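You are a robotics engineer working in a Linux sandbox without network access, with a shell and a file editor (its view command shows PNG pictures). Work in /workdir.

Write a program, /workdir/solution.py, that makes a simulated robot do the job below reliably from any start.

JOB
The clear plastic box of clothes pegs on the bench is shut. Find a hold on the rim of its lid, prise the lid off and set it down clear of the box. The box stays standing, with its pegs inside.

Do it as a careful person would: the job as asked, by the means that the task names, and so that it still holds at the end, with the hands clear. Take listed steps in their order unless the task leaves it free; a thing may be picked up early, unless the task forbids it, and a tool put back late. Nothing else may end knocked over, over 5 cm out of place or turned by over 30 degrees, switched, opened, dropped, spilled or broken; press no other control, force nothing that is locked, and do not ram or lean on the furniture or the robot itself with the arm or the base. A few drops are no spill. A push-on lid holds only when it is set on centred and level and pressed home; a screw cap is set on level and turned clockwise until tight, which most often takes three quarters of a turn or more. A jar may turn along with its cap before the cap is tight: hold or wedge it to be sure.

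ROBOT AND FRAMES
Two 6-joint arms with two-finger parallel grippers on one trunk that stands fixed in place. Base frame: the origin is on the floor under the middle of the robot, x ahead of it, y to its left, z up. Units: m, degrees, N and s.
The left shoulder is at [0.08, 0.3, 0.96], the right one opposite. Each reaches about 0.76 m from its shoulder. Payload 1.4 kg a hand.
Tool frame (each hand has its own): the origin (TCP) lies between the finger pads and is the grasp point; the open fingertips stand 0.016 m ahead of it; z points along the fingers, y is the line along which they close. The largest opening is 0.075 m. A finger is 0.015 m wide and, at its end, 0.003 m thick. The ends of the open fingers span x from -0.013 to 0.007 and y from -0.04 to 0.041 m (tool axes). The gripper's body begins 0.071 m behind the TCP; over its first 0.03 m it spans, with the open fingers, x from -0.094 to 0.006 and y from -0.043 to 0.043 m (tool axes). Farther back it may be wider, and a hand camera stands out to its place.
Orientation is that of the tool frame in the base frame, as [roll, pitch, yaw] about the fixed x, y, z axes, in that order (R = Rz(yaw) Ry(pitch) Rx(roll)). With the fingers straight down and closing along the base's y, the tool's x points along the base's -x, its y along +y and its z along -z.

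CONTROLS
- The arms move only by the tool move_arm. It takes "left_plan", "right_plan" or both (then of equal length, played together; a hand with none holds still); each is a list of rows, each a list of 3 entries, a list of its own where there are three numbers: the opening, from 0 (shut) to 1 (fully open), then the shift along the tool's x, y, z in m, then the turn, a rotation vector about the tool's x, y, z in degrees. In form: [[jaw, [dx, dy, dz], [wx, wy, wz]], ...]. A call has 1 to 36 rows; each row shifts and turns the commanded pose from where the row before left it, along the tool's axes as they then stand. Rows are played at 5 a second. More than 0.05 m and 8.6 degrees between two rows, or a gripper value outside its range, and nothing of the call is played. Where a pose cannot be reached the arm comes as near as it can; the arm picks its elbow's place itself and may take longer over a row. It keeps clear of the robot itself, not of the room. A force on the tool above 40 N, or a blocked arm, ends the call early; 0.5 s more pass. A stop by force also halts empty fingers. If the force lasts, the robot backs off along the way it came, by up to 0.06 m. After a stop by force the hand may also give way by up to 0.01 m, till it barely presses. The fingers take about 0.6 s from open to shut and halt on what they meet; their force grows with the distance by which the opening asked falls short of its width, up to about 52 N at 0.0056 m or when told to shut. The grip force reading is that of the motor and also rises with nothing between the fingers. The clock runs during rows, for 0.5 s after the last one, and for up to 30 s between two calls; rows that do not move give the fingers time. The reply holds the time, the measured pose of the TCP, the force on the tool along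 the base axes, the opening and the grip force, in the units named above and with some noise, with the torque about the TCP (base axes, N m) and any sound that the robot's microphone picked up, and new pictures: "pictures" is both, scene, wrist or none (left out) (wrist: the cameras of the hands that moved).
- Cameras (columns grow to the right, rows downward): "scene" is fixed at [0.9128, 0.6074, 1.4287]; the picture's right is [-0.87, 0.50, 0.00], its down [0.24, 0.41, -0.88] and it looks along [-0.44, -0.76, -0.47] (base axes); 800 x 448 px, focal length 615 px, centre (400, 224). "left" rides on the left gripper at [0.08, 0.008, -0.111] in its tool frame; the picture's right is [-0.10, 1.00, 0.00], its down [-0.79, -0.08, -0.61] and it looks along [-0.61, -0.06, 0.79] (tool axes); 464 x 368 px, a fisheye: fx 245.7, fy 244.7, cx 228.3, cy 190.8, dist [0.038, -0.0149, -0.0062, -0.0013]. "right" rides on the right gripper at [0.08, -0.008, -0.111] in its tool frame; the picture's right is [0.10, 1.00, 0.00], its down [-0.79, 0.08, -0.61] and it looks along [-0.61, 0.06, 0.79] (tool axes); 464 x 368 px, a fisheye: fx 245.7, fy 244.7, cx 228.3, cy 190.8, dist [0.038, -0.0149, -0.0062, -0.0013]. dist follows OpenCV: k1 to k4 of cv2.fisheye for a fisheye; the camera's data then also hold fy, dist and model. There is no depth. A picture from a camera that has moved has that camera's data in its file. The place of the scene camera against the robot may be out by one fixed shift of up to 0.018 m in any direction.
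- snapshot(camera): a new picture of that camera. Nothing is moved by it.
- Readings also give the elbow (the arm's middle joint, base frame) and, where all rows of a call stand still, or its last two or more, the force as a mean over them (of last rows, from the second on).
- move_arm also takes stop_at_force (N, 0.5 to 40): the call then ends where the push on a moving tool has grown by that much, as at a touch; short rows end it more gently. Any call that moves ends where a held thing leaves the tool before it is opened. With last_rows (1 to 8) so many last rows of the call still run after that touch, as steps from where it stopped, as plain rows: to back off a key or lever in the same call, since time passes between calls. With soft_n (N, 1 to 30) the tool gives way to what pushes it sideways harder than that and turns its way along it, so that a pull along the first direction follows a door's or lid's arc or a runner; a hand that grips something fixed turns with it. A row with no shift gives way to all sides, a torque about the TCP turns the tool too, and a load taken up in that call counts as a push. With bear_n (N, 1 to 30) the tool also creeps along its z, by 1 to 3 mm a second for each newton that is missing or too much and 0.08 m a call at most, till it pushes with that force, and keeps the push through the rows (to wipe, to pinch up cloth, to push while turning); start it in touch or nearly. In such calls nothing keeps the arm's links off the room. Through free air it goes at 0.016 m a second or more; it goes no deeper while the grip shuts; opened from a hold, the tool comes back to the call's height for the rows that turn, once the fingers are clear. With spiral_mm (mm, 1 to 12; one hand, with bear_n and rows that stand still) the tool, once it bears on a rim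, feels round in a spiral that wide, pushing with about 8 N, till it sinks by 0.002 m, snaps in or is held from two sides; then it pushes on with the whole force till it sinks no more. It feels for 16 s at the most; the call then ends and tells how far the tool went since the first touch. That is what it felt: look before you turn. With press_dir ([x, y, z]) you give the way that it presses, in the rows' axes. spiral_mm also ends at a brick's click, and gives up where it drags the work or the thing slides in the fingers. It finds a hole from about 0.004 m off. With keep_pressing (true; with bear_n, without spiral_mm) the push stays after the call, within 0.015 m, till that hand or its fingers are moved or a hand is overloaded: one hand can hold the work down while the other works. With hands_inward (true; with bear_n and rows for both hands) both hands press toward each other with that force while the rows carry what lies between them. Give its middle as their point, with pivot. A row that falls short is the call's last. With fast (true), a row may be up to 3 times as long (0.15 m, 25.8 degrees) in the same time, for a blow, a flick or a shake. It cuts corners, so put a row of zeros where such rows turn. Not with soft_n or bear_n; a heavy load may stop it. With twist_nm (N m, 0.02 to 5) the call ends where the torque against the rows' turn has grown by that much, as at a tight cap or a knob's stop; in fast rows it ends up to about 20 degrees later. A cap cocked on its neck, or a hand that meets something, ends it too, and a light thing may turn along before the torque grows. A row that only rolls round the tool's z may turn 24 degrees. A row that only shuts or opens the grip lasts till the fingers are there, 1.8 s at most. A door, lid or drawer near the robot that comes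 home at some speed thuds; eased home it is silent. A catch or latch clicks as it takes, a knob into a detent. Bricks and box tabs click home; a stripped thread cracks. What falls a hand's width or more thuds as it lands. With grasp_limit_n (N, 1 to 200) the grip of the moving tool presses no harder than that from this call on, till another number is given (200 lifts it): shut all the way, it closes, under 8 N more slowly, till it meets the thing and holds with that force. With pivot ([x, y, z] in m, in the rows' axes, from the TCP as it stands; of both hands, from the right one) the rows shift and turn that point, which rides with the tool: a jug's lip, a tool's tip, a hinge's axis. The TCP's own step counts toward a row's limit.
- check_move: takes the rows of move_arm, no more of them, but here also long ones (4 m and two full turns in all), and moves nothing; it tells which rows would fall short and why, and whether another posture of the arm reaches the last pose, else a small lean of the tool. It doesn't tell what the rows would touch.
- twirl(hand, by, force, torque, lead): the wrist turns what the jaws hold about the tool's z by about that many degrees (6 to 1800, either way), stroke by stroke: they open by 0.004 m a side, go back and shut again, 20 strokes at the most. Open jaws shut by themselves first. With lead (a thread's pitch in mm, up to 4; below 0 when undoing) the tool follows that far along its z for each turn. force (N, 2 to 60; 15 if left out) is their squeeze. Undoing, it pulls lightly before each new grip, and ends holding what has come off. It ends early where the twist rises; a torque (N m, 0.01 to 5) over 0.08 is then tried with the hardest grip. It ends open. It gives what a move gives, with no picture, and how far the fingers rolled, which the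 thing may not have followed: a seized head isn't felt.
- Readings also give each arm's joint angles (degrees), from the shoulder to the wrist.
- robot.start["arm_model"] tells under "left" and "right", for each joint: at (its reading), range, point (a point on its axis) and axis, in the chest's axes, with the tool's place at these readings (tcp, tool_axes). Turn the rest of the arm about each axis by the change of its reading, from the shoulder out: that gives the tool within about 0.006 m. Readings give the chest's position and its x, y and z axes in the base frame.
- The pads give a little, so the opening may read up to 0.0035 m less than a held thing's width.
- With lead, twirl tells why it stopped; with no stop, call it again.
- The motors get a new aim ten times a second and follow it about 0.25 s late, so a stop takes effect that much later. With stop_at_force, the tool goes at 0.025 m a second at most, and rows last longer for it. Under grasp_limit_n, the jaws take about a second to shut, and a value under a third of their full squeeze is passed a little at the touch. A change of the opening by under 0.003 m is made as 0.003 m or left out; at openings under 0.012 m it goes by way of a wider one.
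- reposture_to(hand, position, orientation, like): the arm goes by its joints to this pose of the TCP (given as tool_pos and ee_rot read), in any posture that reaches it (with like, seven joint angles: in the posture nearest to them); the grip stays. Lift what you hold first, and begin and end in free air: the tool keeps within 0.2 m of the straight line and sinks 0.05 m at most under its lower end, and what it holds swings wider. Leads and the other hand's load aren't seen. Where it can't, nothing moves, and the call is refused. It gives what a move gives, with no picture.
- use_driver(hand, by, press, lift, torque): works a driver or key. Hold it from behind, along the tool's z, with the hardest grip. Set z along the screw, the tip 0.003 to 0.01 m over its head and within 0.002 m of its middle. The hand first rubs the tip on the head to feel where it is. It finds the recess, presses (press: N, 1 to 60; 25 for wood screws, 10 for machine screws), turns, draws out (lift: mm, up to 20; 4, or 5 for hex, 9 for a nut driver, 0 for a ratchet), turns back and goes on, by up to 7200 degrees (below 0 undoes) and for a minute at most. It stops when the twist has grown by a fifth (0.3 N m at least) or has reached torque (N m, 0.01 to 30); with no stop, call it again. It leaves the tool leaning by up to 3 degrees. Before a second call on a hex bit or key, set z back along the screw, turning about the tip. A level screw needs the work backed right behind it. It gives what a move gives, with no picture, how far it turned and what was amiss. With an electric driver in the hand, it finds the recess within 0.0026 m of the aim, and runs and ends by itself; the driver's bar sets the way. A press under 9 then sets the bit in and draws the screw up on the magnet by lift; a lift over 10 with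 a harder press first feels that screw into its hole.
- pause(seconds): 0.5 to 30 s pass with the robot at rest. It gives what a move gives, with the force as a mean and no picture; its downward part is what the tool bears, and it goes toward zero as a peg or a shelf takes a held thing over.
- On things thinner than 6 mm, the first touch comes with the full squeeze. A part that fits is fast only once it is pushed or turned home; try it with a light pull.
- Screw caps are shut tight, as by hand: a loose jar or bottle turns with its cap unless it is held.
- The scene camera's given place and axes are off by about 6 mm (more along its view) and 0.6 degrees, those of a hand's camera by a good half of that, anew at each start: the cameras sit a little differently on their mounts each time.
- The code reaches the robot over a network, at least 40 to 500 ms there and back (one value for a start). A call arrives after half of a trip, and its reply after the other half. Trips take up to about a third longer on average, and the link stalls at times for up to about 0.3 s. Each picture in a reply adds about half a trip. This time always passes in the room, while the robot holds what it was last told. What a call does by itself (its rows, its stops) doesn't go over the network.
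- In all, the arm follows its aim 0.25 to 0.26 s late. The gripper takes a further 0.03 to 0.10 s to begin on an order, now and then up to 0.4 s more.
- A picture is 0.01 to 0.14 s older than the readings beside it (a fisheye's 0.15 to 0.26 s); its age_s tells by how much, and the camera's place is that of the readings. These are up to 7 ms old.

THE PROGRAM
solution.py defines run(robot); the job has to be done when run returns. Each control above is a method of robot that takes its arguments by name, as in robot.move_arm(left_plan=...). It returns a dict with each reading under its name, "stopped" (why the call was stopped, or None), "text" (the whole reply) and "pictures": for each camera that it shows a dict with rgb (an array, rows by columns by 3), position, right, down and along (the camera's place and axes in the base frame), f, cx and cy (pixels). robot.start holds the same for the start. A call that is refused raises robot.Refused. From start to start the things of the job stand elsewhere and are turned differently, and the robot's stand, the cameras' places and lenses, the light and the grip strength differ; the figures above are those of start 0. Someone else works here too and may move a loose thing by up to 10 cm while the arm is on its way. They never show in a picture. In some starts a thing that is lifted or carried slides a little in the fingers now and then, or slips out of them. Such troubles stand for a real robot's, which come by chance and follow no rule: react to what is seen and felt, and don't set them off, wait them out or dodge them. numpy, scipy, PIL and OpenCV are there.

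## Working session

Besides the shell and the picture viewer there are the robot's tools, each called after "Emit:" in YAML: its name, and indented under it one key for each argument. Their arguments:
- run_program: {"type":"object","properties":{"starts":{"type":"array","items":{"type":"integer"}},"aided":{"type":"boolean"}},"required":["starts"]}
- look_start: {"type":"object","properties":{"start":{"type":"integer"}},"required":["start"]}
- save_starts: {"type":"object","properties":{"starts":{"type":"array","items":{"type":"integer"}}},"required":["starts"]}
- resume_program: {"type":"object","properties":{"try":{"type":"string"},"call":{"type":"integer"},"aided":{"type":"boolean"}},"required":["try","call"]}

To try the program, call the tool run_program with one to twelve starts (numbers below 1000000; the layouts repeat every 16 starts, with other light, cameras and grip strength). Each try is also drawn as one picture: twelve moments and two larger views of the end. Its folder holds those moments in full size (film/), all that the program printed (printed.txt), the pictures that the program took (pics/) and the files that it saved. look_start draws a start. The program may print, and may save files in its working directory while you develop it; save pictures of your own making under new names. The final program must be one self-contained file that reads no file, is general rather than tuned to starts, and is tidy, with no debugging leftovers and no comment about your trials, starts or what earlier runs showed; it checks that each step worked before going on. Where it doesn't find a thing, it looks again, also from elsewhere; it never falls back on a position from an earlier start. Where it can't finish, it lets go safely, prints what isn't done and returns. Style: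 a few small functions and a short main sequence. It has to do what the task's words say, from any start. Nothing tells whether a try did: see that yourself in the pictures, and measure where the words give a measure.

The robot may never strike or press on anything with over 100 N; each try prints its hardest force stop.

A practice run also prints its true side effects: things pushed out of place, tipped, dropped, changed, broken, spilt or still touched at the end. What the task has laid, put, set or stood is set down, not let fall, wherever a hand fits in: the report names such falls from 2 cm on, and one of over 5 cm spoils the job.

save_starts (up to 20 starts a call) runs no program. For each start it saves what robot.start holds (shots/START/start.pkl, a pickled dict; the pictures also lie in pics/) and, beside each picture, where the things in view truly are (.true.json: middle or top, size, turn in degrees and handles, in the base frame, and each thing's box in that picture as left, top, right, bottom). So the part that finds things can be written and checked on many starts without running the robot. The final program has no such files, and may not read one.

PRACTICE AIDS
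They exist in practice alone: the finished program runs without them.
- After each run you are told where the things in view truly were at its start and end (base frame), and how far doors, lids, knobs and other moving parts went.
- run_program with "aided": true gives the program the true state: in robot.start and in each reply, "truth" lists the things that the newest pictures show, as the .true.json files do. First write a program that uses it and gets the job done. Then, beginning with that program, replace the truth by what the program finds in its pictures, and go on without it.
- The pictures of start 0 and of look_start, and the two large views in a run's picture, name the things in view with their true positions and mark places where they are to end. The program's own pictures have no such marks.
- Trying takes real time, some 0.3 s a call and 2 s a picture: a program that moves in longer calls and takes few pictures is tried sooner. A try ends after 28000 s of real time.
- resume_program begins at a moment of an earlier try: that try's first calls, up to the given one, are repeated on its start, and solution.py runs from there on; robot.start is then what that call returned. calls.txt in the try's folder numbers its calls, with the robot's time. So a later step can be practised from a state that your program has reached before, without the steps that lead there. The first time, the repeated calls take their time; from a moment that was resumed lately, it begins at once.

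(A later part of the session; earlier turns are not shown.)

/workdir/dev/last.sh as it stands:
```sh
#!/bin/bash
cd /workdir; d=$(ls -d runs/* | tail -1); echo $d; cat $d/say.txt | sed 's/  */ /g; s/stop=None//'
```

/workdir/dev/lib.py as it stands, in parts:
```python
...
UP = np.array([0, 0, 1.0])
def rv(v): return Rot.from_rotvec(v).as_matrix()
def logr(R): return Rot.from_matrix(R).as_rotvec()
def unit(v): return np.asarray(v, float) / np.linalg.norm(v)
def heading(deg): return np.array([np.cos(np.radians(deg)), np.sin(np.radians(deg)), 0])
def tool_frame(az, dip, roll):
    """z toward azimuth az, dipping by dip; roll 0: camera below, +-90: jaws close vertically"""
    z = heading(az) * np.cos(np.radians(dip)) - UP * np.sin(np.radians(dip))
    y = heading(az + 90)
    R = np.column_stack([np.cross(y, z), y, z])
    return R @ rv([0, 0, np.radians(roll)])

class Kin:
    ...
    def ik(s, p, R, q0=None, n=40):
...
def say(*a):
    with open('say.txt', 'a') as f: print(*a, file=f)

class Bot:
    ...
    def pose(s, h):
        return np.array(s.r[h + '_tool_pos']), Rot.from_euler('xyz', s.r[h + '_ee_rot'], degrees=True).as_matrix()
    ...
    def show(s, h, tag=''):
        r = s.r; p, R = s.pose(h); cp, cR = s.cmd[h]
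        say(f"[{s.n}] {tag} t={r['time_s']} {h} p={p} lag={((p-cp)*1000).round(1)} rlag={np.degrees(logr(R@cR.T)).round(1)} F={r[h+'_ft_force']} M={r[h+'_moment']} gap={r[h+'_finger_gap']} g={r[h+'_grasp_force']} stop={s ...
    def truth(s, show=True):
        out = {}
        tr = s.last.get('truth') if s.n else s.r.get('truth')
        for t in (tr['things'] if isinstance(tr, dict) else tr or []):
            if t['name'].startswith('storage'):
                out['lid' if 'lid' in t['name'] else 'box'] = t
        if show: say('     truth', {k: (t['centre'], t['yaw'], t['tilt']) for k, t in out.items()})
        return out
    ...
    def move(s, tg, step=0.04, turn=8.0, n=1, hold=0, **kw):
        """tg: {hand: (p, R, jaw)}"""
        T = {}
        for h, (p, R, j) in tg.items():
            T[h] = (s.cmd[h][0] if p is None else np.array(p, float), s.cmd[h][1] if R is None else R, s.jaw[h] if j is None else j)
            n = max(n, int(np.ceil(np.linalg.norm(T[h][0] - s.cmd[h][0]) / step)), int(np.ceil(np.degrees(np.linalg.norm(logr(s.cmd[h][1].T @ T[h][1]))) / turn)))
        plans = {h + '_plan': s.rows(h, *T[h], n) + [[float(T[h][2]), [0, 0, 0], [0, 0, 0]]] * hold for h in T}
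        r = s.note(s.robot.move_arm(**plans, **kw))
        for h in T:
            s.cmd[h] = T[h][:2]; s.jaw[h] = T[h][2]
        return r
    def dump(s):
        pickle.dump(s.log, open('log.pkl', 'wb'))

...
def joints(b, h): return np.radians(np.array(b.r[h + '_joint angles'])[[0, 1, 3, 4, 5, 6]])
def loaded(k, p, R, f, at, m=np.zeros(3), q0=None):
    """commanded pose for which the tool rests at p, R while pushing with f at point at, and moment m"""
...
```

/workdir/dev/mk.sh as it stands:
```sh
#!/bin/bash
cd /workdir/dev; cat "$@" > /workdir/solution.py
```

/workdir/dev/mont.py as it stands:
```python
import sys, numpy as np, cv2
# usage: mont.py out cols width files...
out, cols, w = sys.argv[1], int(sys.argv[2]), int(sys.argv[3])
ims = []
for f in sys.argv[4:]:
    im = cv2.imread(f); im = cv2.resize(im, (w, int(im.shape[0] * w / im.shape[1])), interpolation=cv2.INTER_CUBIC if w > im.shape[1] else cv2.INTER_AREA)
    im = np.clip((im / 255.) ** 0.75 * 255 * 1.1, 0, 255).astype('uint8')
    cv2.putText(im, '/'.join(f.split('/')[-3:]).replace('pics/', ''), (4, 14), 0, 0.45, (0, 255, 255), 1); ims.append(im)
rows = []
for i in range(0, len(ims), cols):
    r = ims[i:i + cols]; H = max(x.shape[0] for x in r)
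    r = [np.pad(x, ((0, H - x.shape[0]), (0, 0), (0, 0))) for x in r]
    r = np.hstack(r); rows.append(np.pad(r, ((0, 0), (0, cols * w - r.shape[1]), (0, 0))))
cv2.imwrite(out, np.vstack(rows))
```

View /workdir/pics/v.png

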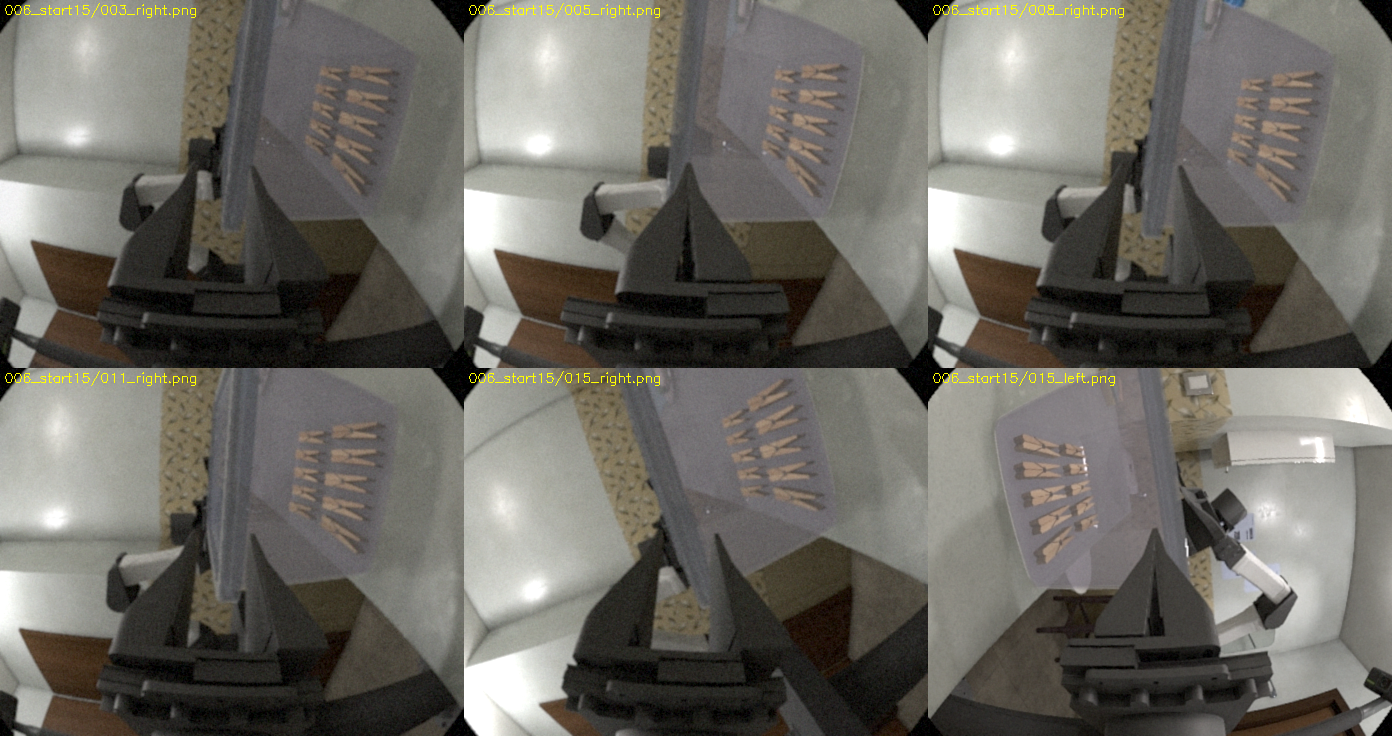

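```bash
cd /workdir/dev && python3 - <<'E'
s=open('lib.py').read()
s=s.replace("""stop={s.last.get('stopped')}", [l for l in s.last['text'].split('\\n') if not l.startswith(('left', 'right', 'chest', 'time_s'))] or '')""","""", [l[:110] for l in s.last['text'].split('\\n') if not l.startswith(('left', 'right', 'chest', 'time_s', 'stops so'))] or '')""")
s=s.replace("""            s.cmd[h] = T[h][:2]; s.jaw[h] = T[h][2]""","""            s.cmd[h] = s.pose(h) if r['stopped'] else T[h][:2]; s.jaw[h] = T[h][2]""")
s=s.replace("""say(f"[{s.n}] {tag} t={r['time_s']} {h} p={p} lag={((p-cp)*1000).round(1)} rlag={np.degrees(logr(R@cR.T)).round(1)} F={r[h+'_ft_force']} M={r[h+'_moment']} gap""","""say(f"[{s.n}] {tag} {h[0]} p={(p*1000).round(0)} F={r[h+'_ft_force']} gap""")
s=s.replace("""{k: (t['centre'], t['yaw'], t['tilt']) for k, t in out.items()}""","""*[f"{k} {[round(1000*x) for x in t['centre']]} {t['yaw']:.0f} {t['tilt']}" for k, t in sorted(out.items())]""")
open('lib.py','w').write(s)
E
cat > e6.py <<'E'
def run(robot):
    b = Bot(robot); A = 'right'; B = 'left'
    kA, kB = Kin(robot.start, A), Kin(robot.start, B)
    Y = np.array([0, 1., 0])
    RA = rv([np.radians(16), 0, 0]) @ tool_frame(55, 0, -90); RB = tool_frame(-50, 0, 90)
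    tipA = np.array([0.515, -0.077, 0.925]); tipB = np.array([0.515, 0.129, 0.935])
    up = -RA[:, 1]
    def tcpA(gap): return tipA - RA @ [-0.007, 0, 0.016] + up * gap / 2
    pB = tipB - RB @ [-0.007, 0, 0.016]
    b.move({A: ([0.38, -0.3, 1.0], tool_frame(0, 55, 0), 0.1), B: ([0.38, 0.3, 1.0], tool_frame(0, 55, 0), 0.0)})
    b.move({A: (tcpA(0.007) - 0.06 * Y, RA, 0.1), B: (pB + 0.06 * Y, RB, 0)}); b.show(A, 'pre'); b.show(B)
    b.move({A: (tcpA(0.007) - 0.003 * Y, RA, 0.1), B: (pB + 0.003 * Y, RB, 0)}, step=0.01, pictures='wrist'); b.show(A, 'in'); b.show(B); b.truth()
    def sq(N, gap, pics='wrist', n=4):
        a = loaded(kA, tcpA(gap), RA, N * Y, tipA, q0=joints(b, A)); c = loaded(kB, pB, RB, -N * Y, tipB, q0=joints(b, B))
        b.move({A: (*a, gap / 0.075), B: (*c, 0)}, step=0.005, n=n, hold=2, pictures=pics); b.show(A, f'N{N} gap{gap}'); b.show(B); b.truth()
    sq(8, 0.0075)
    sq(18, 0.0075)
    for g in (0.016, 0.022, 0.028, 0.034, 0.04, 0.048):
        sq(18, g)
    b.dump()
E
./mk.sh lib.py e6.py
```

```text
(no output)
```

Emit:
run_program:
  starts: [15]
  aided: true

```text
start 15: the program ran to its end; ended at 29 s after 11 calls; force stops 0; side effects: none; picture: runs/007_start15/film.png
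truly, at the start (base frame, m): storage box middle [0.56, 0.026, 0.897], turned 0.0 degrees; peg jaw middle [0.509, 0.079, 0.844], turned to -0.0 degrees (shut 0.0, open 14.0); clothes peg middle [0.514, 0.075, 0.844], turned 93.0 degrees; peg jaw middle [0.533, 0.073, 0.844], turned to -0.0 degrees (shut 0.0, open 14.0); clothes peg middle [0.538, 0.069, 0.844], turned 91.0 degrees; peg jaw middle [0.557, 0.076, 0.844], turned to -0.0 degrees (shut 0.0, open 14.0); clothes peg middle [0.562, 0.072, 0.844], turned 89.0 degrees; peg jaw middle [0.581, 0.079, 0.844], turned to -0.0 degrees (shut 0.0, open 14.0); clothes peg middle [0.586, 0.075, 0.844], turned 87.0 degrees; peg jaw middle [0.508, -0.018, 0.844], turned to -0.0 degrees (shut 0.0, open 14.0); clothes peg middle [0.514, -0.023, 0.844], turned 87.0 degrees; peg jaw middle [0.605, 0.073, 0.844], turned to -0.0 degrees (shut 0.0, open 14.0); clothes peg middle [0.61, 0.068, 0.844], turned 85.0 degrees; peg jaw middle [0.532, -0.016, 0.844], turned to -0.0 degrees (shut 0.0, open 14.0); clothes peg middle [0.538, -0.02, 0.844], turned 93.0 degrees; storage box lid middle [0.56, 0.026, 0.96], turned 0.0 degrees
truly, at the end (base frame, m): storage box middle [0.56, 0.026, 0.897], turned 0.0 degrees; storage box lid middle [0.56, 0.026, 0.96], turned 0.0 degrees; peg jaw middle [0.508, -0.018, 0.844], turned to -0.0 degrees (shut 0.0, open 14.0); clothes peg middle [0.514, -0.023, 0.844], turned 87.0 degrees; peg jaw middle [0.532, -0.016, 0.844], turned to -0.0 degrees (shut 0.0, open 14.0); clothes peg middle [0.538, -0.02, 0.844], turned 93.0 degrees; peg jaw middle [0.509, 0.079, 0.844], turned to -0.0 degrees (shut 0.0, open 14.0); clothes peg middle [0.514, 0.075, 0.844], turned 93.0 degrees; peg jaw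 middle [0.556, -0.013, 0.844], turned to -0.0 degrees (shut 0.0, open 14.0); peg jaw middle [0.533, 0.073, 0.844], turned to -0.0 degrees (shut 0.0, open 14.0); clothes peg middle [0.538, 0.069, 0.844], turned 91.0 degrees; clothes peg middle [0.562, -0.017, 0.844], turned 91.0 degrees; peg jaw middle [0.557, 0.076, 0.844], turned to -0.0 degrees (shut 0.0, open 14.0); clothes peg middle [0.562, 0.072, 0.844], turned 89.0 degrees; peg jaw middle [0.58, -0.019, 0.844], turned to -0.0 degrees (shut 0.0, open 14.0); peg jaw middle [0.581, 0.079, 0.844], turned to -0.0 degrees (shut 0.0, open 14.0)
truly, parts that move: peg jaw turns from 0 (shut) to 14 (open) degrees: -0 at the start, -0 to -0 on the way, -0 at the end; peg jaw turns from 0 (shut) to 14 (open) degrees: -0 at the start, -0 to -0 on the way, -0 at the end; peg jaw turns from 0 (shut) to 14 (open) degrees: -0 at the start, -0 to -0 on the way, -0 at the end; peg jaw turns from 0 (shut) to 14 (open) degrees: -0 at the start, -0 to -0 on the way, -0 at the end; peg jaw turns from 0 (shut) to 14 (open) degrees: -0 at the start, -0 to -0 on the way, -0 at the end; peg jaw turns from 0 (shut) to 14 (open) degrees: -0 at the start, -0 to -0 on the way, -0 at the end; peg jaw turns from 0 (shut) to 14 (open) degrees: -0 at the start, -0 to -0 on the way, -0 at the end; peg jaw turns from 0 (shut) to 14 (open) degrees: -0 at the start, -0 to -0 on the way, -0 at the end
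```

```bash
cd /workdir; dev/last.sh; d=$(ls -d runs/* | tail -1); python3 dev/mont.py pics/v.png 3 464 $(ls $d/pics/*right.png | sed -n '4p;6p;7p;8p;9p;10p')
```

```text
runs/007_start15
[2] pre r p=[ 472. -195. 946.] F=[-2.1, 1.2, 2.6] gap=0.0083 g=0.1 
[2] l p=[479. 228. 950.] F=[-4.4, -1.1, 3.6] gap=0.0 g=41.7 
[3] in r p=[ 494. -146. 959.] F=[-2.8, -2.7, 2.3] gap=0.0083 g=0.1 
[3] l p=[499. 176. 962.] F=[-1.7, 1.3, -0.2] gap=0.0 g=41.2 
 truth box [560, 26, 897] 0 0 lid [560, 26, 960] 0 0
LIMIT 0.15603471037996622 [ 17. 50. 141. -88. 54. -71.] [ 20. 50. 141. -87. 48. -74.]
[4] N8 gap0.0075 r p=[421. -75. 893.] F=[-0.4, -1.3, 0.1] gap=0.0083 g=0.0 
[4] l p=[496. 139. 976.] F=[-2.3, 0.6, 0.8] gap=0.0 g=41.6 
 truth box [560, 26, 897] 0 0 lid [560, 26, 960] 0 0
LIMIT 0.15603471037996663 [ 17. 50. 141. -88. 54. -71.] [ 23. 50. 140. -87. 39. -78.]
[5] N18 gap0.0075 r p=[410. -35. 916.] F=[-2.5, -0.8, 2.2] gap=0.0083 g=0.1 
[5] l p=[484. 94. 995.] F=[-2.9, 0.4, 1.2] gap=0.0 g=41.0 
 truth box [560, 26, 897] 0 0 lid [560, 26, 960] 0 0
LIMIT 0.15101326623971364 [ 17. 49. 141. -88. 54. -71.] [ 23. 49. 140. -87. 39. -78.]
[6] N18 gap0.016 r p=[414. -36. 920.] F=[-1.0, -0.5, 1.4] gap=0.0161 g=0.1 
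[6] l p=[484. 94. 995.] F=[-1.9, 1.6, 1.2] gap=0.0 g=41.1 
 truth box [560, 26, 897] 0 0 lid [560, 26, 960] 0 0
LIMIT 0.1474484082828731 [ 17. 49. 141. -88. 54. -71.] [ 23. 48. 140. -87. 39. -77.]
[7] N18 gap0.022 r p=[416. -38. 922.] F=[-1.7, 0.2, 0.3] gap=0.0223 g=0.1 
[7] l p=[484. 94. 995.] F=[-3.1, 0.7, 1.6] gap=0.0 g=40.8 
 truth box [560, 26, 897] 0 0 lid [560, 26, 960] 0 0
LIMIT 0.14386797515538766 [ 17. 48. 141. -88. 54. -71.] [ 23. 48. 140. -87. 39. -77.]
[8] N18 gap0.028 r p=[420. -39. 924.] F=[-1.9, 0.7, -2.1] gap=0.0283 g=0.1 
[8] l p=[484. 94. 995.] F=[-1.8, 1.7, 1.7] gap=0.0 g=40.9 
 truth box [560, 26, 897] 0 0 lid [560, 26, 960] 0 0
LIMIT 0.14027302366740643 [ 17. 47. 141. -88. 54. -71.] [ 22. 47. 140. -87. 39. -76.]
[9] N18 gap0.034 r p=[424. -42. 926.] F=[-0.9, 1.5, -1.5] gap=0.0343 g=0.2 
[9] l p=[484. 94. 995.] F=[-2.8, 1.2, 1.9] gap=0.0 g=41.3 
 truth box [560, 26, 897] 0 0 lid [560, 26, 960] 0 0
LIMIT 0.13666458842422308 [ 16. 47. 141. -88. 54. -71.] [ 22. 47. 140. -87. 39. -76.]
[10] N18 gap0.04 r p=[428. -43. 930.] F=[-0.7, 0.8, -1.9] gap=0.0403 g=0.0 
[10] l p=[484. 94. 995.] F=[-2.2, 0.0, 2.2] gap=0.0 g=41.4 
 truth box [560, 26, 897] 0 0 lid [560, 26, 960] 0 0
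LIMIT 0.13183411459915445 [ 16. 46. 141. -88. 53. -71.] [ 22. 46. 140. -87. 38. -75.]
[11] N18 gap0.048 r p=[430. -45. 933.] F=[-1.2, -0.5, -1.6] gap=0.0483 g=0.1 
[11] l p=[484. 94. 995.] F=[-1.7, 1.2, 2.5] gap=0.0 g=41.3 
 truth box [560, 26, 897] 0 0 lid [560, 26, 960] 0 0
```

View /workdir/pics/v.png

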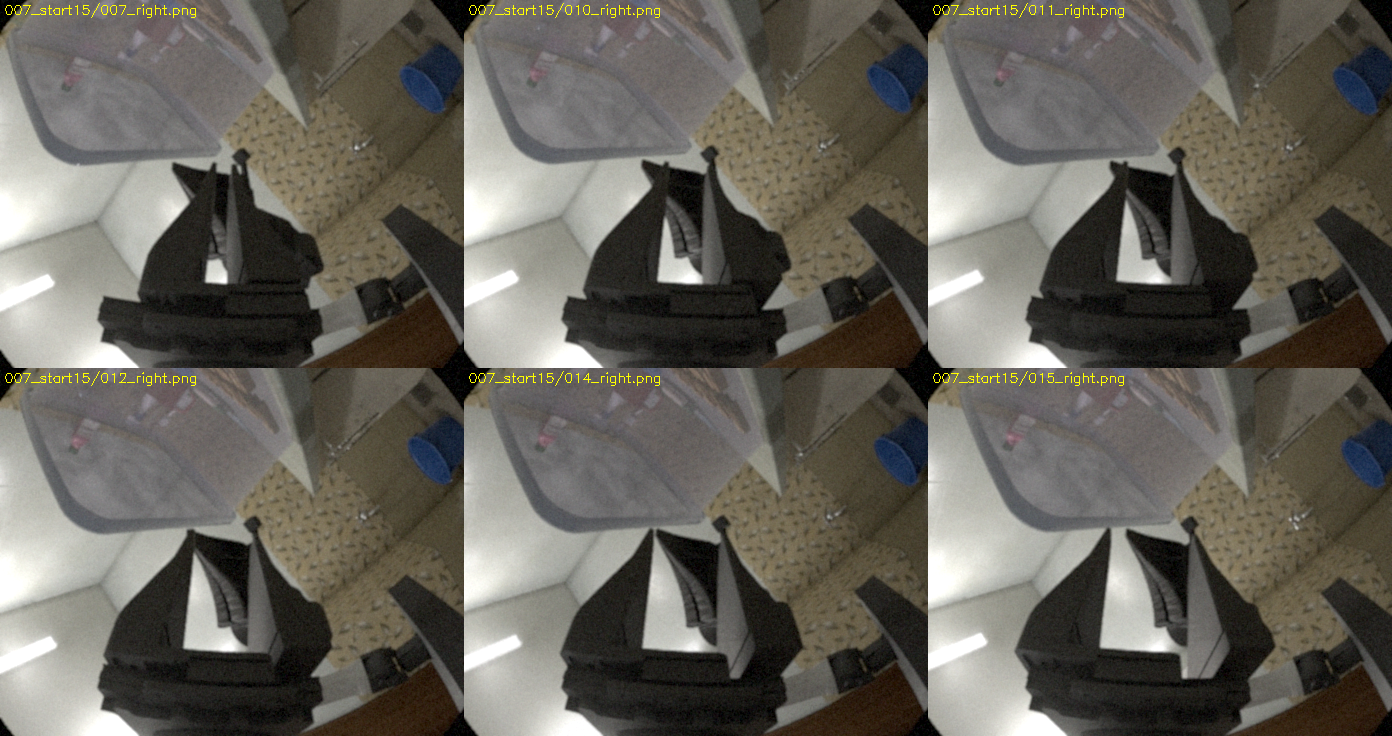

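```bash
cd /workdir/dev && python3 - <<'E'
from lib import *
st=pickle.load(open('../shots/15/start.pkl','rb'))
k=Kin(st,'right')
for az in (30,45,55):
  for dip in (0,5,10):
    for roll in (-68,112):
        R=tool_frame(az,dip,roll)
        q,e=k.ik(np.array([0.51,-0.09,0.93]),R,n=100); print(az,dip,roll,np.degrees(q).round(),round(e,4), 'lean',np.degrees(np.arcsin(-R[1,1]*np.sign(R[2,1]))).round())
E
```

```text
30 0 -68 [ 30.  33. 140. -83.  90. -68.] 0.0 lean 19.0
30 0 112 [ 16.  42. 136. -88.  76. 112.] 0.0002 lean 19.0
30 5 -68 [ 30.  28. 139. -72.  90. -68.] 0.0 lean 16.0
30 5 112 [ 16.  37. 137. -79.  76. 111.] 0.0 lean 16.0
30 10 -68 [ 30.  24. 138. -62.  90. -68.] 0.0 lean 14.0
30 10 112 [ 16.  32. 137. -68.  76. 109.] 0.0001 lean 14.0
45 0 -68 [ 22.  33. 140. -83.  67. -68.] 0.0 lean 15.0
45 0 112 [ 10.  44. 129. -83.  55. 112.] 0.0 lean 15.0
45 5 -68 [ 22.  28. 140. -72.  67. -70.] 0.0 lean 12.0
45 5 112 [ 10.  39. 130. -73.  55. 108.] 0.0 lean 12.0
45 10 -68 [ 22.  23. 138. -61.  67. -72.] 0.0 lean 9.0
45 10 112 [ 10.  35. 130. -62.  56. 105.] 0.0001 lean 9.0
55 0 -68 [ 17.  34. 138. -82.  52. -68.] 0.0 lean 12.0
55 0 112 [  7.  46. 122. -79.  42. 112.] 0.0 lean 12.0
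55 5 -68 [ 17.  29. 137. -70.  52. -72.] 0.0 lean 9.0
55 5 112 [  7.  41. 123. -67.  43. 107.] 0.0 lean 9.0
55 10 -68 [ 17.  24. 136. -58.  53. -76.] 0.0 lean 5.0
55 10 112 [  7.  37. 123. -55.  43. 101.] 0.0001 lean 5.0
```

```bash
cd /workdir/dev && sed -i 's/RA = rv.*/RA = tool_frame(42, 0, -66); RB = tool_frame(-45, 5, 90)/' e6.py && ./mk.sh lib.py e6.py
```

```text
(no output)
```

Emit:
run_program:
  starts: [15]
  aided: true

```text
start 15: the program ran to its end; ended at 27 s after 11 calls; force stops 0; side effects: peg box was pushed out of place; peg box is still touched; peg box/cap is still touched; peg box does not stay where it was left; peg box/cap does not stay where it was left; picture: runs/008_start15/film.png
truly, at the start (base frame, m): storage box middle [0.56, 0.026, 0.897], turned 0.0 degrees; peg jaw middle [0.509, 0.079, 0.844], turned to -0.0 degrees (shut 0.0, open 14.0); clothes peg middle [0.514, 0.075, 0.844], turned 93.0 degrees; peg jaw middle [0.533, 0.073, 0.844], turned to -0.0 degrees (shut 0.0, open 14.0); clothes peg middle [0.538, 0.069, 0.844], turned 91.0 degrees; peg jaw middle [0.557, 0.076, 0.844], turned to -0.0 degrees (shut 0.0, open 14.0); clothes peg middle [0.562, 0.072, 0.844], turned 89.0 degrees; peg jaw middle [0.581, 0.079, 0.844], turned to -0.0 degrees (shut 0.0, open 14.0); clothes peg middle [0.586, 0.075, 0.844], turned 87.0 degrees; peg jaw middle [0.508, -0.018, 0.844], turned to -0.0 degrees (shut 0.0, open 14.0); clothes peg middle [0.514, -0.023, 0.844], turned 87.0 degrees; peg jaw middle [0.605, 0.073, 0.844], turned to -0.0 degrees (shut 0.0, open 14.0); clothes peg middle [0.61, 0.068, 0.844], turned 85.0 degrees; peg jaw middle [0.532, -0.016, 0.844], turned to -0.0 degrees (shut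 0.0, open 14.0); clothes peg middle [0.538, -0.02, 0.844], turned 93.0 degrees; storage box lid middle [0.56, 0.026, 0.96], turned 0.0 degrees
truly, at the end (base frame, m): storage box middle [0.578, -0.006, 0.903], turned 32.0 degrees; peg jaw middle [0.513, 0.0, 0.855], turned to -0.0 degrees (shut 0.0, open 14.0); clothes peg middle [0.52, 0.0, 0.854], turned 128.0 degrees; storage box lid middle [0.582, -0.003, 0.966], turned 32.0 degrees; peg jaw middle [0.563, 0.003, 0.851], turned to -0.0 degrees (shut 0.0, open 14.0); clothes peg middle [0.57, 0.002, 0.851], turned 123.0 degrees; peg jaw middle [0.568, -0.079, 0.854], turned to -0.0 degrees (shut 0.0, open 14.0); clothes peg middle [0.575, -0.081, 0.854], turned 121.0 degrees; peg jaw middle [0.584, 0.018, 0.848], turned to -0.0 degrees (shut 0.0, open 14.0); clothes peg middle [0.591, 0.017, 0.848], turned 124.0 degrees; peg jaw middle [0.589, -0.067, 0.852], turned to -0.0 degrees (shut 0.0, open 14.0); clothes peg middle [0.596, -0.067, 0.852], turned 130.0 degrees; peg jaw middle [0.601, 0.029, 0.847], turned to -0.0 degrees (shut 0.0, open 14.0); clothes peg middle [0.608, 0.028, 0.846], turned 121.0 degrees; peg jaw middle [0.613, -0.051, 0.849], turned to -0.0 degrees (shut 0.0, open 14.0); clothes peg middle [0.62, -0.052, 0.849], turned 123.0 degrees
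truly, parts that move: peg jaw turns from 0 (shut) to 14 (open) degrees: -0 at the start, -0 to -0 on the way, -0 at the end; peg jaw turns from 0 (shut) to 14 (open) degrees: -0 at the start, -0 to -0 on the way, -0 at the end; peg jaw turns from 0 (shut) to 14 (open) degrees: -0 at the start, -0 to -0 on the way, -0 at the end; peg jaw turns from 0 (shut) to 14 (open) degrees: -0 at the start, -0 to -0 on the way, -0 at the end; peg jaw turns from 0 (shut) to 14 (open) degrees: -0 at the start, -0 to -0 on the way, -0 at the end; peg jaw turns from 0 (shut) to 14 (open) degrees: -0 at the start, -0 to -0 on the way, -0 at the end; peg jaw turns from 0 (shut) to 14 (open) degrees: -0 at the start, -0 to -0 on the way, -0 at the end; peg jaw turns from 0 (shut) to 14 (open) degrees: -0 at the start, -0 to -0 on the way, -0 at the end
```

```bash
cd /workdir; dev/last.sh; d=$(ls -d runs/* | tail -1); python3 dev/mont.py pics/v.png 3 464 $(ls $d/pics/*right.png | sed -n '4p;6p;7p;8p;9p;10p')
```

```text
runs/008_start15
[2] pre r p=[ 507. -151. 923.] F=[-2.6, 0.8, 2.4] gap=0.0083 g=0.1 
[2] l p=[506. 204. 935.] F=[-3.5, -1.0, 3.5] gap=0.0 g=41.7 
[3] in r p=[507. -99. 928.] F=[-0.7, -2.8, 4.1] gap=0.0083 g=0.1 
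[3] l p=[508. 150. 937.] F=[-2.6, 1.7, 2.8] gap=0.0 g=41.2 
 truth box [560, 26, 897] 0 0 lid [560, 26, 960] 0 0
[4] N8 gap0.0075 r p=[505. -95. 920.] F=[-3.3, -10.5, 1.3] gap=0.008 g=0.0 
[4] l p=[508. 147. 937.] F=[-2.1, 8.7, 0.7] gap=0.0 g=41.6 
 truth box [561, 26, 897] -1 0 lid [561, 26, 960] -1 0
[5] N18 gap0.0075 r p=[502. -92. 908.] F=[-2.5, -16.8, 0.6] gap=0.008 g=0.1 
[5] l p=[507. 141. 948.] F=[1.1, 16.3, -2.5] gap=0.0 g=41.0 
 truth box [561, 25, 902] -1 3 lid [561, 22, 965] -1 3
[6] N18 gap0.016 r p=[501. -92. 898.] F=[-1.3, -16.5, -4.1] gap=0.0159 g=0.1 
[6] l p=[507. 138. 956.] F=[1.3, 15.4, -1.3] gap=0.0 g=41.1 
 truth box [560, 24, 906] -1 5 lid [560, 18, 969] -1 5
[7] N18 gap0.022 r p=[498. -88. 891.] F=[-0.6, -14.7, -4.8] gap=0.0219 g=0.1 
[7] l p=[508. 134. 972.] F=[1.9, 13.0, 1.1] gap=0.0 g=41.0 
 truth box [559, 23, 914] -2 11 lid [559, 12, 976] -2 11
[8] N18 gap0.028 r p=[495. -87. 885.] F=[0.2, -13.2, -7.0] gap=0.0278 g=0.0 
[8] l p=[507. 133. 974.] F=[1.0, 13.6, 1.1] gap=0.0 g=41.3 
 truth box [559, 23, 915] -2 11 lid [558, 11, 977] -2 11
[9] N18 gap0.034 r p=[494. -87. 885.] F=[-0.3, -12.1, -7.9] gap=0.0338 g=0.1 
[9] l p=[507. 133. 975.] F=[1.0, 13.1, 1.2] gap=0.0 g=41.2 
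 truth box [558, 23, 916] -2 11 lid [557, 11, 977] -2 11
[10] N18 gap0.04 r p=[462. -20. 934.] F=[-1.4, -0.1, -1.2] gap=0.0398 g=0.2 
[10] l p=[463. 66. 951.] F=[-1.0, -1.1, 1.8] gap=0.0 g=41.1 
 truth box [573, -9, 901] 32 3 lid [576, -7, 964] 32 3
[11] N18 gap0.048 r p=[461. -18. 941.] F=[-0.9, 1.1, -3.1] gap=0.0476 g=0.0 
[11] l p=[462. 66. 951.] F=[-1.0, -0.4, 1.5] gap=0.0 g=41.3 
 truth box [578, -6, 903] 32 5 lid [582, -3, 966] 32 5
```

View /workdir/pics/v.png

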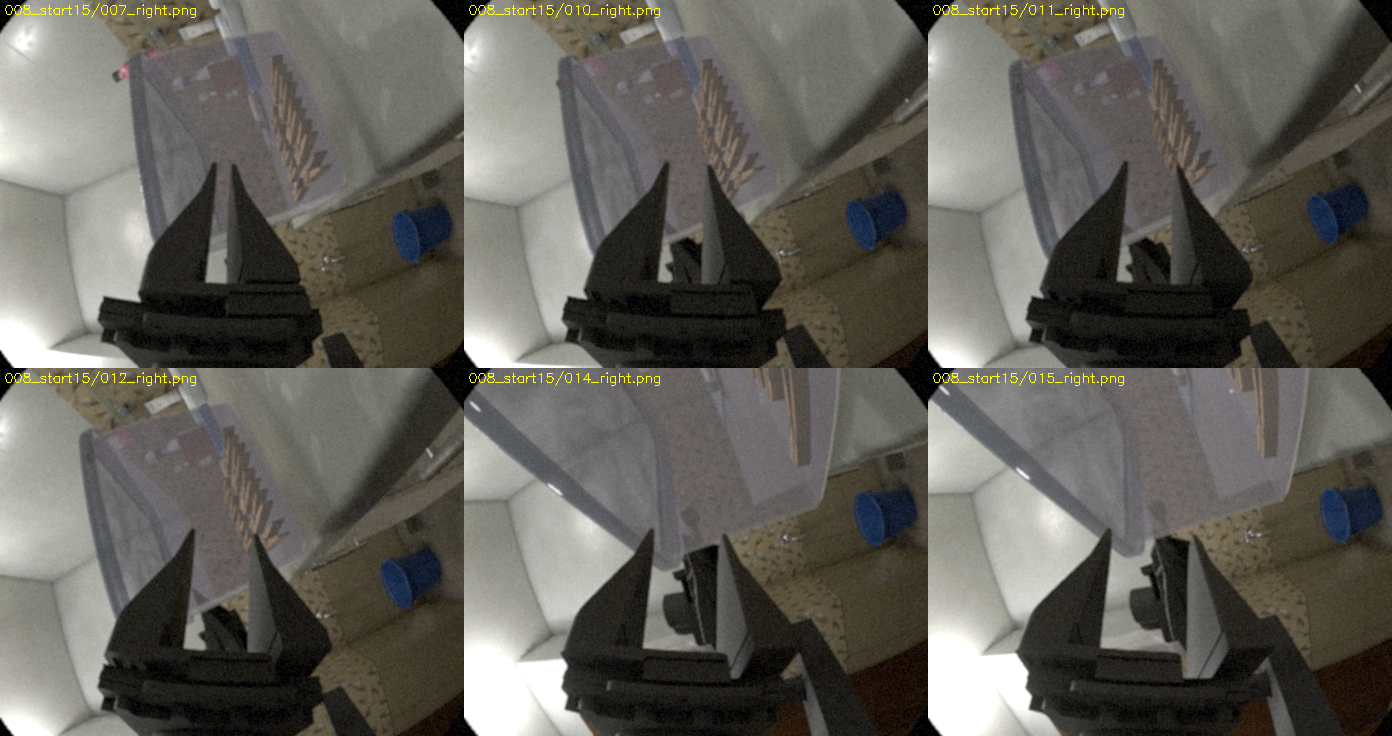

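```bash
cd /workdir/dev
cat > e7.py <<'E'
def run(robot):
    b = Bot(robot); A = 'right'; B = 'left'
    kA, kB = Kin(robot.start, A), Kin(robot.start, B)
    def push(h, k, p, R, f, jaw, at=None, **kw):
        at = p + 0.016 * R[:, 2] if at is None else at
        return b.move({h: (*loaded(k, p, R, np.array(f, float), at, q0=joints(b, h)), jaw)}, step=0.01, turn=4, n=2, hold=1, **kw)
    def ramp(h, k, R, N, d, jaw, top, dy=0):
        p, R = b.pose(h); p0 = p.copy(); out = []
        for H in np.arange(0, top, 1.5):
            push(h, k, p0, R, H * d - N * UP, jaw)
            out.append(f"{H}:{(b.pose(h)[0] - p0) @ d * 1000:.1f}({np.array(b.r[h + '_ft_force']) @ d:.0f},{b.r[h + '_ft_force'][2]:.0f})")
            if (b.pose(h)[0] - p0) @ d > 0.012: break
        say('N', N, d.round(1), *out)
        p, R = b.pose(h); push(h, k, p, R, -N * UP, jaw, pictures='wrist'); b.truth()
    RB = tool_frame(-30, 50, 0)
    b.move({B: ([0.38, 0.3, 1.0], tool_frame(0, 55, 0), 0.0)})
    b.move({B: ([0.55, 0.035, 1.0], RB, 0)}, hold=1)
    ramp(B, kB, RB, 0, heading(-30), 0, 9)
    b.move({B: ([0.55, 0.035, 0.965], RB, 0)}, step=0.01, hold=1); b.show(B, 'touch')
    for N in (8, 22):
        p, R = b.pose(B); push(B, kB, p, RB, -N * UP, 0); b.show(B, 'press')
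        ramp(B, kB, RB, N, heading(-30), 0, 20)
        ramp(B, kB, RB, N, heading(150), 0, 20)
    p, R = b.pose(B); b.move({B: (p + UP * 0.05, RB, 0)})
    b.move({B: ([0.38, 0.3, 1.0], tool_frame(0, 55, 0), 0.0)}, pictures='scene'); t = b.truth()
    # pad of the upper finger on the lid
    RA = tool_frame(10, 20, 90)
    b.move({A: ([0.38, -0.3, 1.0], tool_frame(0, 55, 0), 1.0)})
    e = np.array(t['box']['centre']) * [1, 1, 0] + [-0.092, 0, 0.966]
    tip = e + [0.03, 0, 0]
    p = tip - RA @ [0, 0.0375, 0.016]
    b.move({A: (p + [-0.06, 0, 0.015], RA, 1)})
    b.move({A: (p + [0, 0, 0.015], RA, 1)}, step=0.01)
    b.move({A: (p + [0, 0, -0.01], RA, 1)}, step=0.01, hold=1, pictures='wrist'); b.show(A, 'touch'); b.truth()
    for N in (12,):
        p, R = b.pose(A); push(A, kA, p, RA, -N * UP, 1); b.show(A, 'press')
        ramp(A, kA, RA, N, heading(10), 1, 20)
        ramp(A, kA, RA, N, heading(190), 1, 20)
    b.dump()
E
./mk.sh lib.py e7.py
```

```text
(no output)
```

Emit:
run_program:
  starts: [15]
  aided: true

```text
start 15: the program ran to its end; ended at 120 s after 71 calls; force stops 0; side effects: peg box was pushed out of place; peg box/cap is still touched; picture: runs/009_start15/film.png
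truly, at the start (base frame, m): storage box middle [0.56, 0.026, 0.897], turned 0.0 degrees; peg jaw middle [0.509, 0.079, 0.844], turned to -0.0 degrees (shut 0.0, open 14.0); clothes peg middle [0.514, 0.075, 0.844], turned 93.0 degrees; peg jaw middle [0.533, 0.073, 0.844], turned to -0.0 degrees (shut 0.0, open 14.0); clothes peg middle [0.538, 0.069, 0.844], turned 91.0 degrees; peg jaw middle [0.557, 0.076, 0.844], turned to -0.0 degrees (shut 0.0, open 14.0); clothes peg middle [0.562, 0.072, 0.844], turned 89.0 degrees; peg jaw middle [0.581, 0.079, 0.844], turned to -0.0 degrees (shut 0.0, open 14.0); clothes peg middle [0.586, 0.075, 0.844], turned 87.0 degrees; peg jaw middle [0.508, -0.018, 0.844], turned to -0.0 degrees (shut 0.0, open 14.0); clothes peg middle [0.514, -0.023, 0.844], turned 87.0 degrees; peg jaw middle [0.605, 0.073, 0.844], turned to -0.0 degrees (shut 0.0, open 14.0); clothes peg middle [0.61, 0.068, 0.844], turned 85.0 degrees; peg jaw middle [0.532, -0.016, 0.844], turned to -0.0 degrees (shut 0.0, open 14.0); clothes peg middle [0.538, -0.02, 0.844], turned 93.0 degrees; storage box lid middle [0.56, 0.026, 0.96], turned 0.0 degrees
truly, at the end (base frame, m): storage box middle [0.513, 0.048, 0.902], turned 4.0 degrees; storage box lid middle [0.506, 0.048, 0.964], turned 4.0 degrees; peg jaw middle [0.473, 0.0, 0.843], turned to -0.0 degrees (shut 0.0, open 14.0); peg jaw middle [0.467, 0.097, 0.842], turned to -0.0 degrees (shut 0.0, open 14.0); clothes peg middle [0.479, -0.005, 0.844], turned 91.0 degrees; clothes peg middle [0.472, 0.094, 0.843], turned 97.0 degrees; peg jaw middle [0.497, 0.004, 0.846], turned to -0.0 degrees (shut 0.0, open 14.0); peg jaw middle [0.491, 0.093, 0.845], turned to -0.0 degrees (shut 0.0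, open 14.0); clothes peg middle [0.502, 0.0, 0.847], turned 98.0 degrees; clothes peg middle [0.497, 0.089, 0.846], turned 95.0 degrees; peg jaw middle [0.521, 0.008, 0.849], turned to -0.0 degrees (shut 0.0, open 14.0); peg jaw middle [0.515, 0.098, 0.848], turned to -0.0 degrees (shut 0.0, open 14.0); clothes peg middle [0.526, 0.004, 0.85], turned 96.0 degrees; clothes peg middle [0.521, 0.093, 0.849], turned 93.0 degrees; peg jaw middle [0.545, 0.004, 0.852], turned to -0.0 degrees (shut 0.0, open 14.0); peg jaw middle [0.539, 0.102, 0.851], turned to -0.0 degrees (shut 0.0, open 14.0)
truly, parts that move: peg jaw turns from 0 (shut) to 14 (open) degrees: -0 at the start, -0 to -0 on the way, -0 at the end; peg jaw turns from 0 (shut) to 14 (open) degrees: -0 at the start, -0 to -0 on the way, -0 at the end; peg jaw turns from 0 (shut) to 14 (open) degrees: -0 at the start, -0 to -0 on the way, -0 at the end; peg jaw turns from 0 (shut) to 14 (open) degrees: -0 at the start, -0 to -0 on the way, -0 at the end; peg jaw turns from 0 (shut) to 14 (open) degrees: -0 at the start, -0 to -0 on the way, -0 at the end; peg jaw turns from 0 (shut) to 14 (open) degrees: -0 at the start, -0 to -0 on the way, -0 at the end; peg jaw turns from 0 (shut) to 14 (open) degrees: -0 at the start, -0 to -0 on the way, -0 at the end; peg jaw turns from 0 (shut) to 14 (open) degrees: -0 at the start, -0 to -0 on the way, -0 at the end
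```

```bash
cd /workdir; dev/last.sh
```

```text
runs/009_start15
N 0 [ 0.9 -0.5 0. ] 0.0:1.0(-2,0) 1.5:7.4(2,2) 3.0:13.5(-0,0)
 truth box [560, 26, 897] 0 0 lid [560, 26, 960] 0 0
[7] touch l p=[556. 38. 978.] F=[5.6, -1.2, 4.2] gap=0.0 g=41.2 
[8] press l p=[556. 38. 976.] F=[1.5, -0.2, 8.0] gap=0.0 g=41.1 
N 8 [ 0.9 -0.5 0. ] 0.0:-0.2(-0,7) 1.5:0.1(-5,5) 3.0:0.7(-6,6) 4.5:1.3(0,10) 6.0:6.2(-2,6) 7.5:13.1(-1,6)
 truth box [564, 24, 897] 0 0 lid [564, 24, 960] 0 0
N 8 [-0.9 0.5 0. ] 0.0:0.2(3,6) 1.5:1.3(3,6) 3.0:1.9(-3,8) 4.5:2.6(-5,9) 6.0:3.1(-3,8) 7.5:6.1(-8,10) 9.0:11.1(-7,10) 10.5:17.1(0,10)
 truth box [552, 30, 897] 0 0 lid [552, 30, 960] 0 0
[25] press l p=[552. 43. 969.] F=[1.2, -1.1, 21.4] gap=0.0 g=41.3 
N 22 [ 0.9 -0.5 0. ] 0.0:-0.1(-1,21) 1.5:0.4(-2,22) 3.0:0.8(-1,22) 4.5:1.1(-5,20) 6.0:2.7(-9,20) 7.5:3.6(-7,22) 9.0:5.2(-8,21) 10.5:16.3(-7,19)
 truth box [563, 24, 897] 0 0 lid [563, 24, 960] 0 0
N 22 [-0.9 0.5 0. ] 0.0:0.1(3,20) 1.5:0.3(2,21) 3.0:1.0(-1,22) 4.5:1.3(0,21) 6.0:1.7(-4,23) 7.5:-10.9(1,1) 9.0:8.4(0,1) 10.5:23.4(1,3)
 truth box [528, 43, 897] 2 0 lid [528, 43, 960] 2 0
 truth box [515, 50, 897] 4 0 lid [515, 50, 960] 4 0
[49] touch r p=[424. 46. 932.] F=[-1.1, 0.8, 2.0] gap=0.075 g=0.0 
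 truth box [515, 50, 897] 4 0 lid [515, 50, 960] 4 0
[50] press r p=[419. 45. 922.] F=[-3.0, -0.8, 10.8] gap=0.075 g=0.0 
N 12 [1. 0.2 0. ] 0.0:-1.1(-4,12) 1.5:-0.9(-3,11) 3.0:0.7(-3,11) 4.5:1.5(-4,10) 6.0:3.0(-3,10) 7.5:4.5(-4,9) 9.0:5.8(-3,9) 10.5:7.0(-2,8) 12.0:8.5(-4,10) 13.5:11.8(-3,8) 15.0:12.1(-3,7)
 truth box [520, 47, 897] 4 0 lid [520, 47, 960] 4 0
N 12 [-1. -0.2 0. ] 0.0:1.0(2,12) 1.5:1.4(1,12) 3.0:3.7(1,13) 4.5:5.3(3,11) 6.0:6.9(3,13) 7.5:9.6(4,14) 9.0:10.8(3,14) 10.5:13.7(4,16)
 truth box [513, 48, 902] 4 7 lid [506, 48, 964] 4 7
```

```bash
cd /workdir/dev && python3 - <<'E'
from lib import *
L=pickle.load(open('../runs/009_start15/log.pkl','rb'))
for i in range(38,44):
    r=L[i]; print(i,r['left_tool_pos'],r['left_ee_rot'],r['left_ft_force'],r['left_joint angles'],r['stopped'])
E
cat > e8.py <<'E'
def run(robot):
    b = Bot(robot); A = 'right'; B = 'left'
    kA, kB = Kin(robot.start, A), Kin(robot.start, B)
    Y = np.array([0, 1., 0]); X = np.array([1., 0, 0])
    RA = tool_frame(50, 0, -68); RB = tool_frame(-35, 5, 90)
    tipA = np.array([0.512, -0.077, 0.93]); pB = np.array([0.474, 0.136, 0.957])
    up = -RA[:, 1]
    def tcpA(gap): return tipA - RA @ [-0.007, 0, 0.016] + up * gap / 2
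    b.move({A: ([0.38, -0.3, 1.0], tool_frame(0, 55, 0), 0.1), B: ([0.38, 0.3, 1.0], tool_frame(0, 55, 0), 0.6)})
    b.move({A: (tcpA(0.007) - 0.06 * Y, RA, 0.1), B: (pB - 0.06 * RB[:, 2], RB, 0.6)})
    b.move({A: (tcpA(0.007) - 0.005 * Y, RA, 0.1), B: (pB, RB, 0.6)}, step=0.01, pictures='wrist'); b.show(A, 'in'); b.show(B); b.truth()
    b.move({B: (None, None, 0)}, n=3, hold=2, pictures='wrist'); b.show(B, 'pinch'); b.truth()
    pB, RB = b.pose(B)
    def sq(N, gap, D=0, pics='wrist', n=4):
        f = N * unit((pB - tipA) * [1, 1, 0])
        a = loaded(kA, tcpA(gap), RA, f - D * UP, tipA, q0=joints(b, A)); c = loaded(kB, pB, RB, -f - 4 * UP, pB, q0=joints(b, B))
        b.move({A: (*a, gap / 0.075), B: (*c, 0)}, step=0.005, n=n, hold=2, pictures=pics); b.show(A, f'N{N} D{D} gap{gap}')
        if pics != 'none': b.show(B); b.truth()
    sq(6, 0.0075)
    sq(14, 0.0075)
    for D in (2, 4, 6, 8, 10, 12):
        sq(14, 0.0075, D, pics='none')
    b.dump()
E
./mk.sh lib.py e8.py
```

```text
38 [0.5607, 0.0374, 0.967] [-179.2, 40.4, 150.5] [3.8, -2.3, 22.6] [27.1, 40.5, 0.0, 59.1, 39.9, 87.7, -1.8] None
39 [0.572, 0.0318, 0.9795] [-179.0, 44.3, 150.7] [-0.3, 0.5, 1.3] [27.0, 40.2, 0.0, 58.9, 36.7, 87.4, -1.6] stopped in row 3 (left hand): the arm was blocked (hand on something outside); the commanded pose is now the measured one
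40 [0.5547, 0.0404, 0.9812] [-179.0, 41.5, 150.7] [-0.5, -0.4, 1.3] [27.1, 37.7, 0.0, 61.2, 39.7, 87.5, -1.7] stopped in row 23 (left hand): the arm was blocked (hand on something outside); the commanded pose is now the measured one
41 [0.5415, 0.0476, 0.9803] [-179.0, 38.7, 150.6] [-0.7, 0.0, 3.1] [27.1, 36.5, 0.0, 62.1, 42.9, 87.6, -1.8] stopped in row 23 (left hand): the arm was blocked (hand on something outside); the commanded pose is now the measured one
42 [0.5312, 0.0529, 0.9657] [-179.1, 35.6, 150.6] [0.5, -1.0, 21.6] [27.1, 36.3, 0.0, 64.2, 43.9, 87.8, -1.8] None
43 [0.523, 0.0567, 0.9985] [-179.8, 34.9, 150.3] [-7.9, 4.0, -4.9] [27.4, 35.6, 0.0, 57.6, 51.9, 88.5, -1.9] None
```

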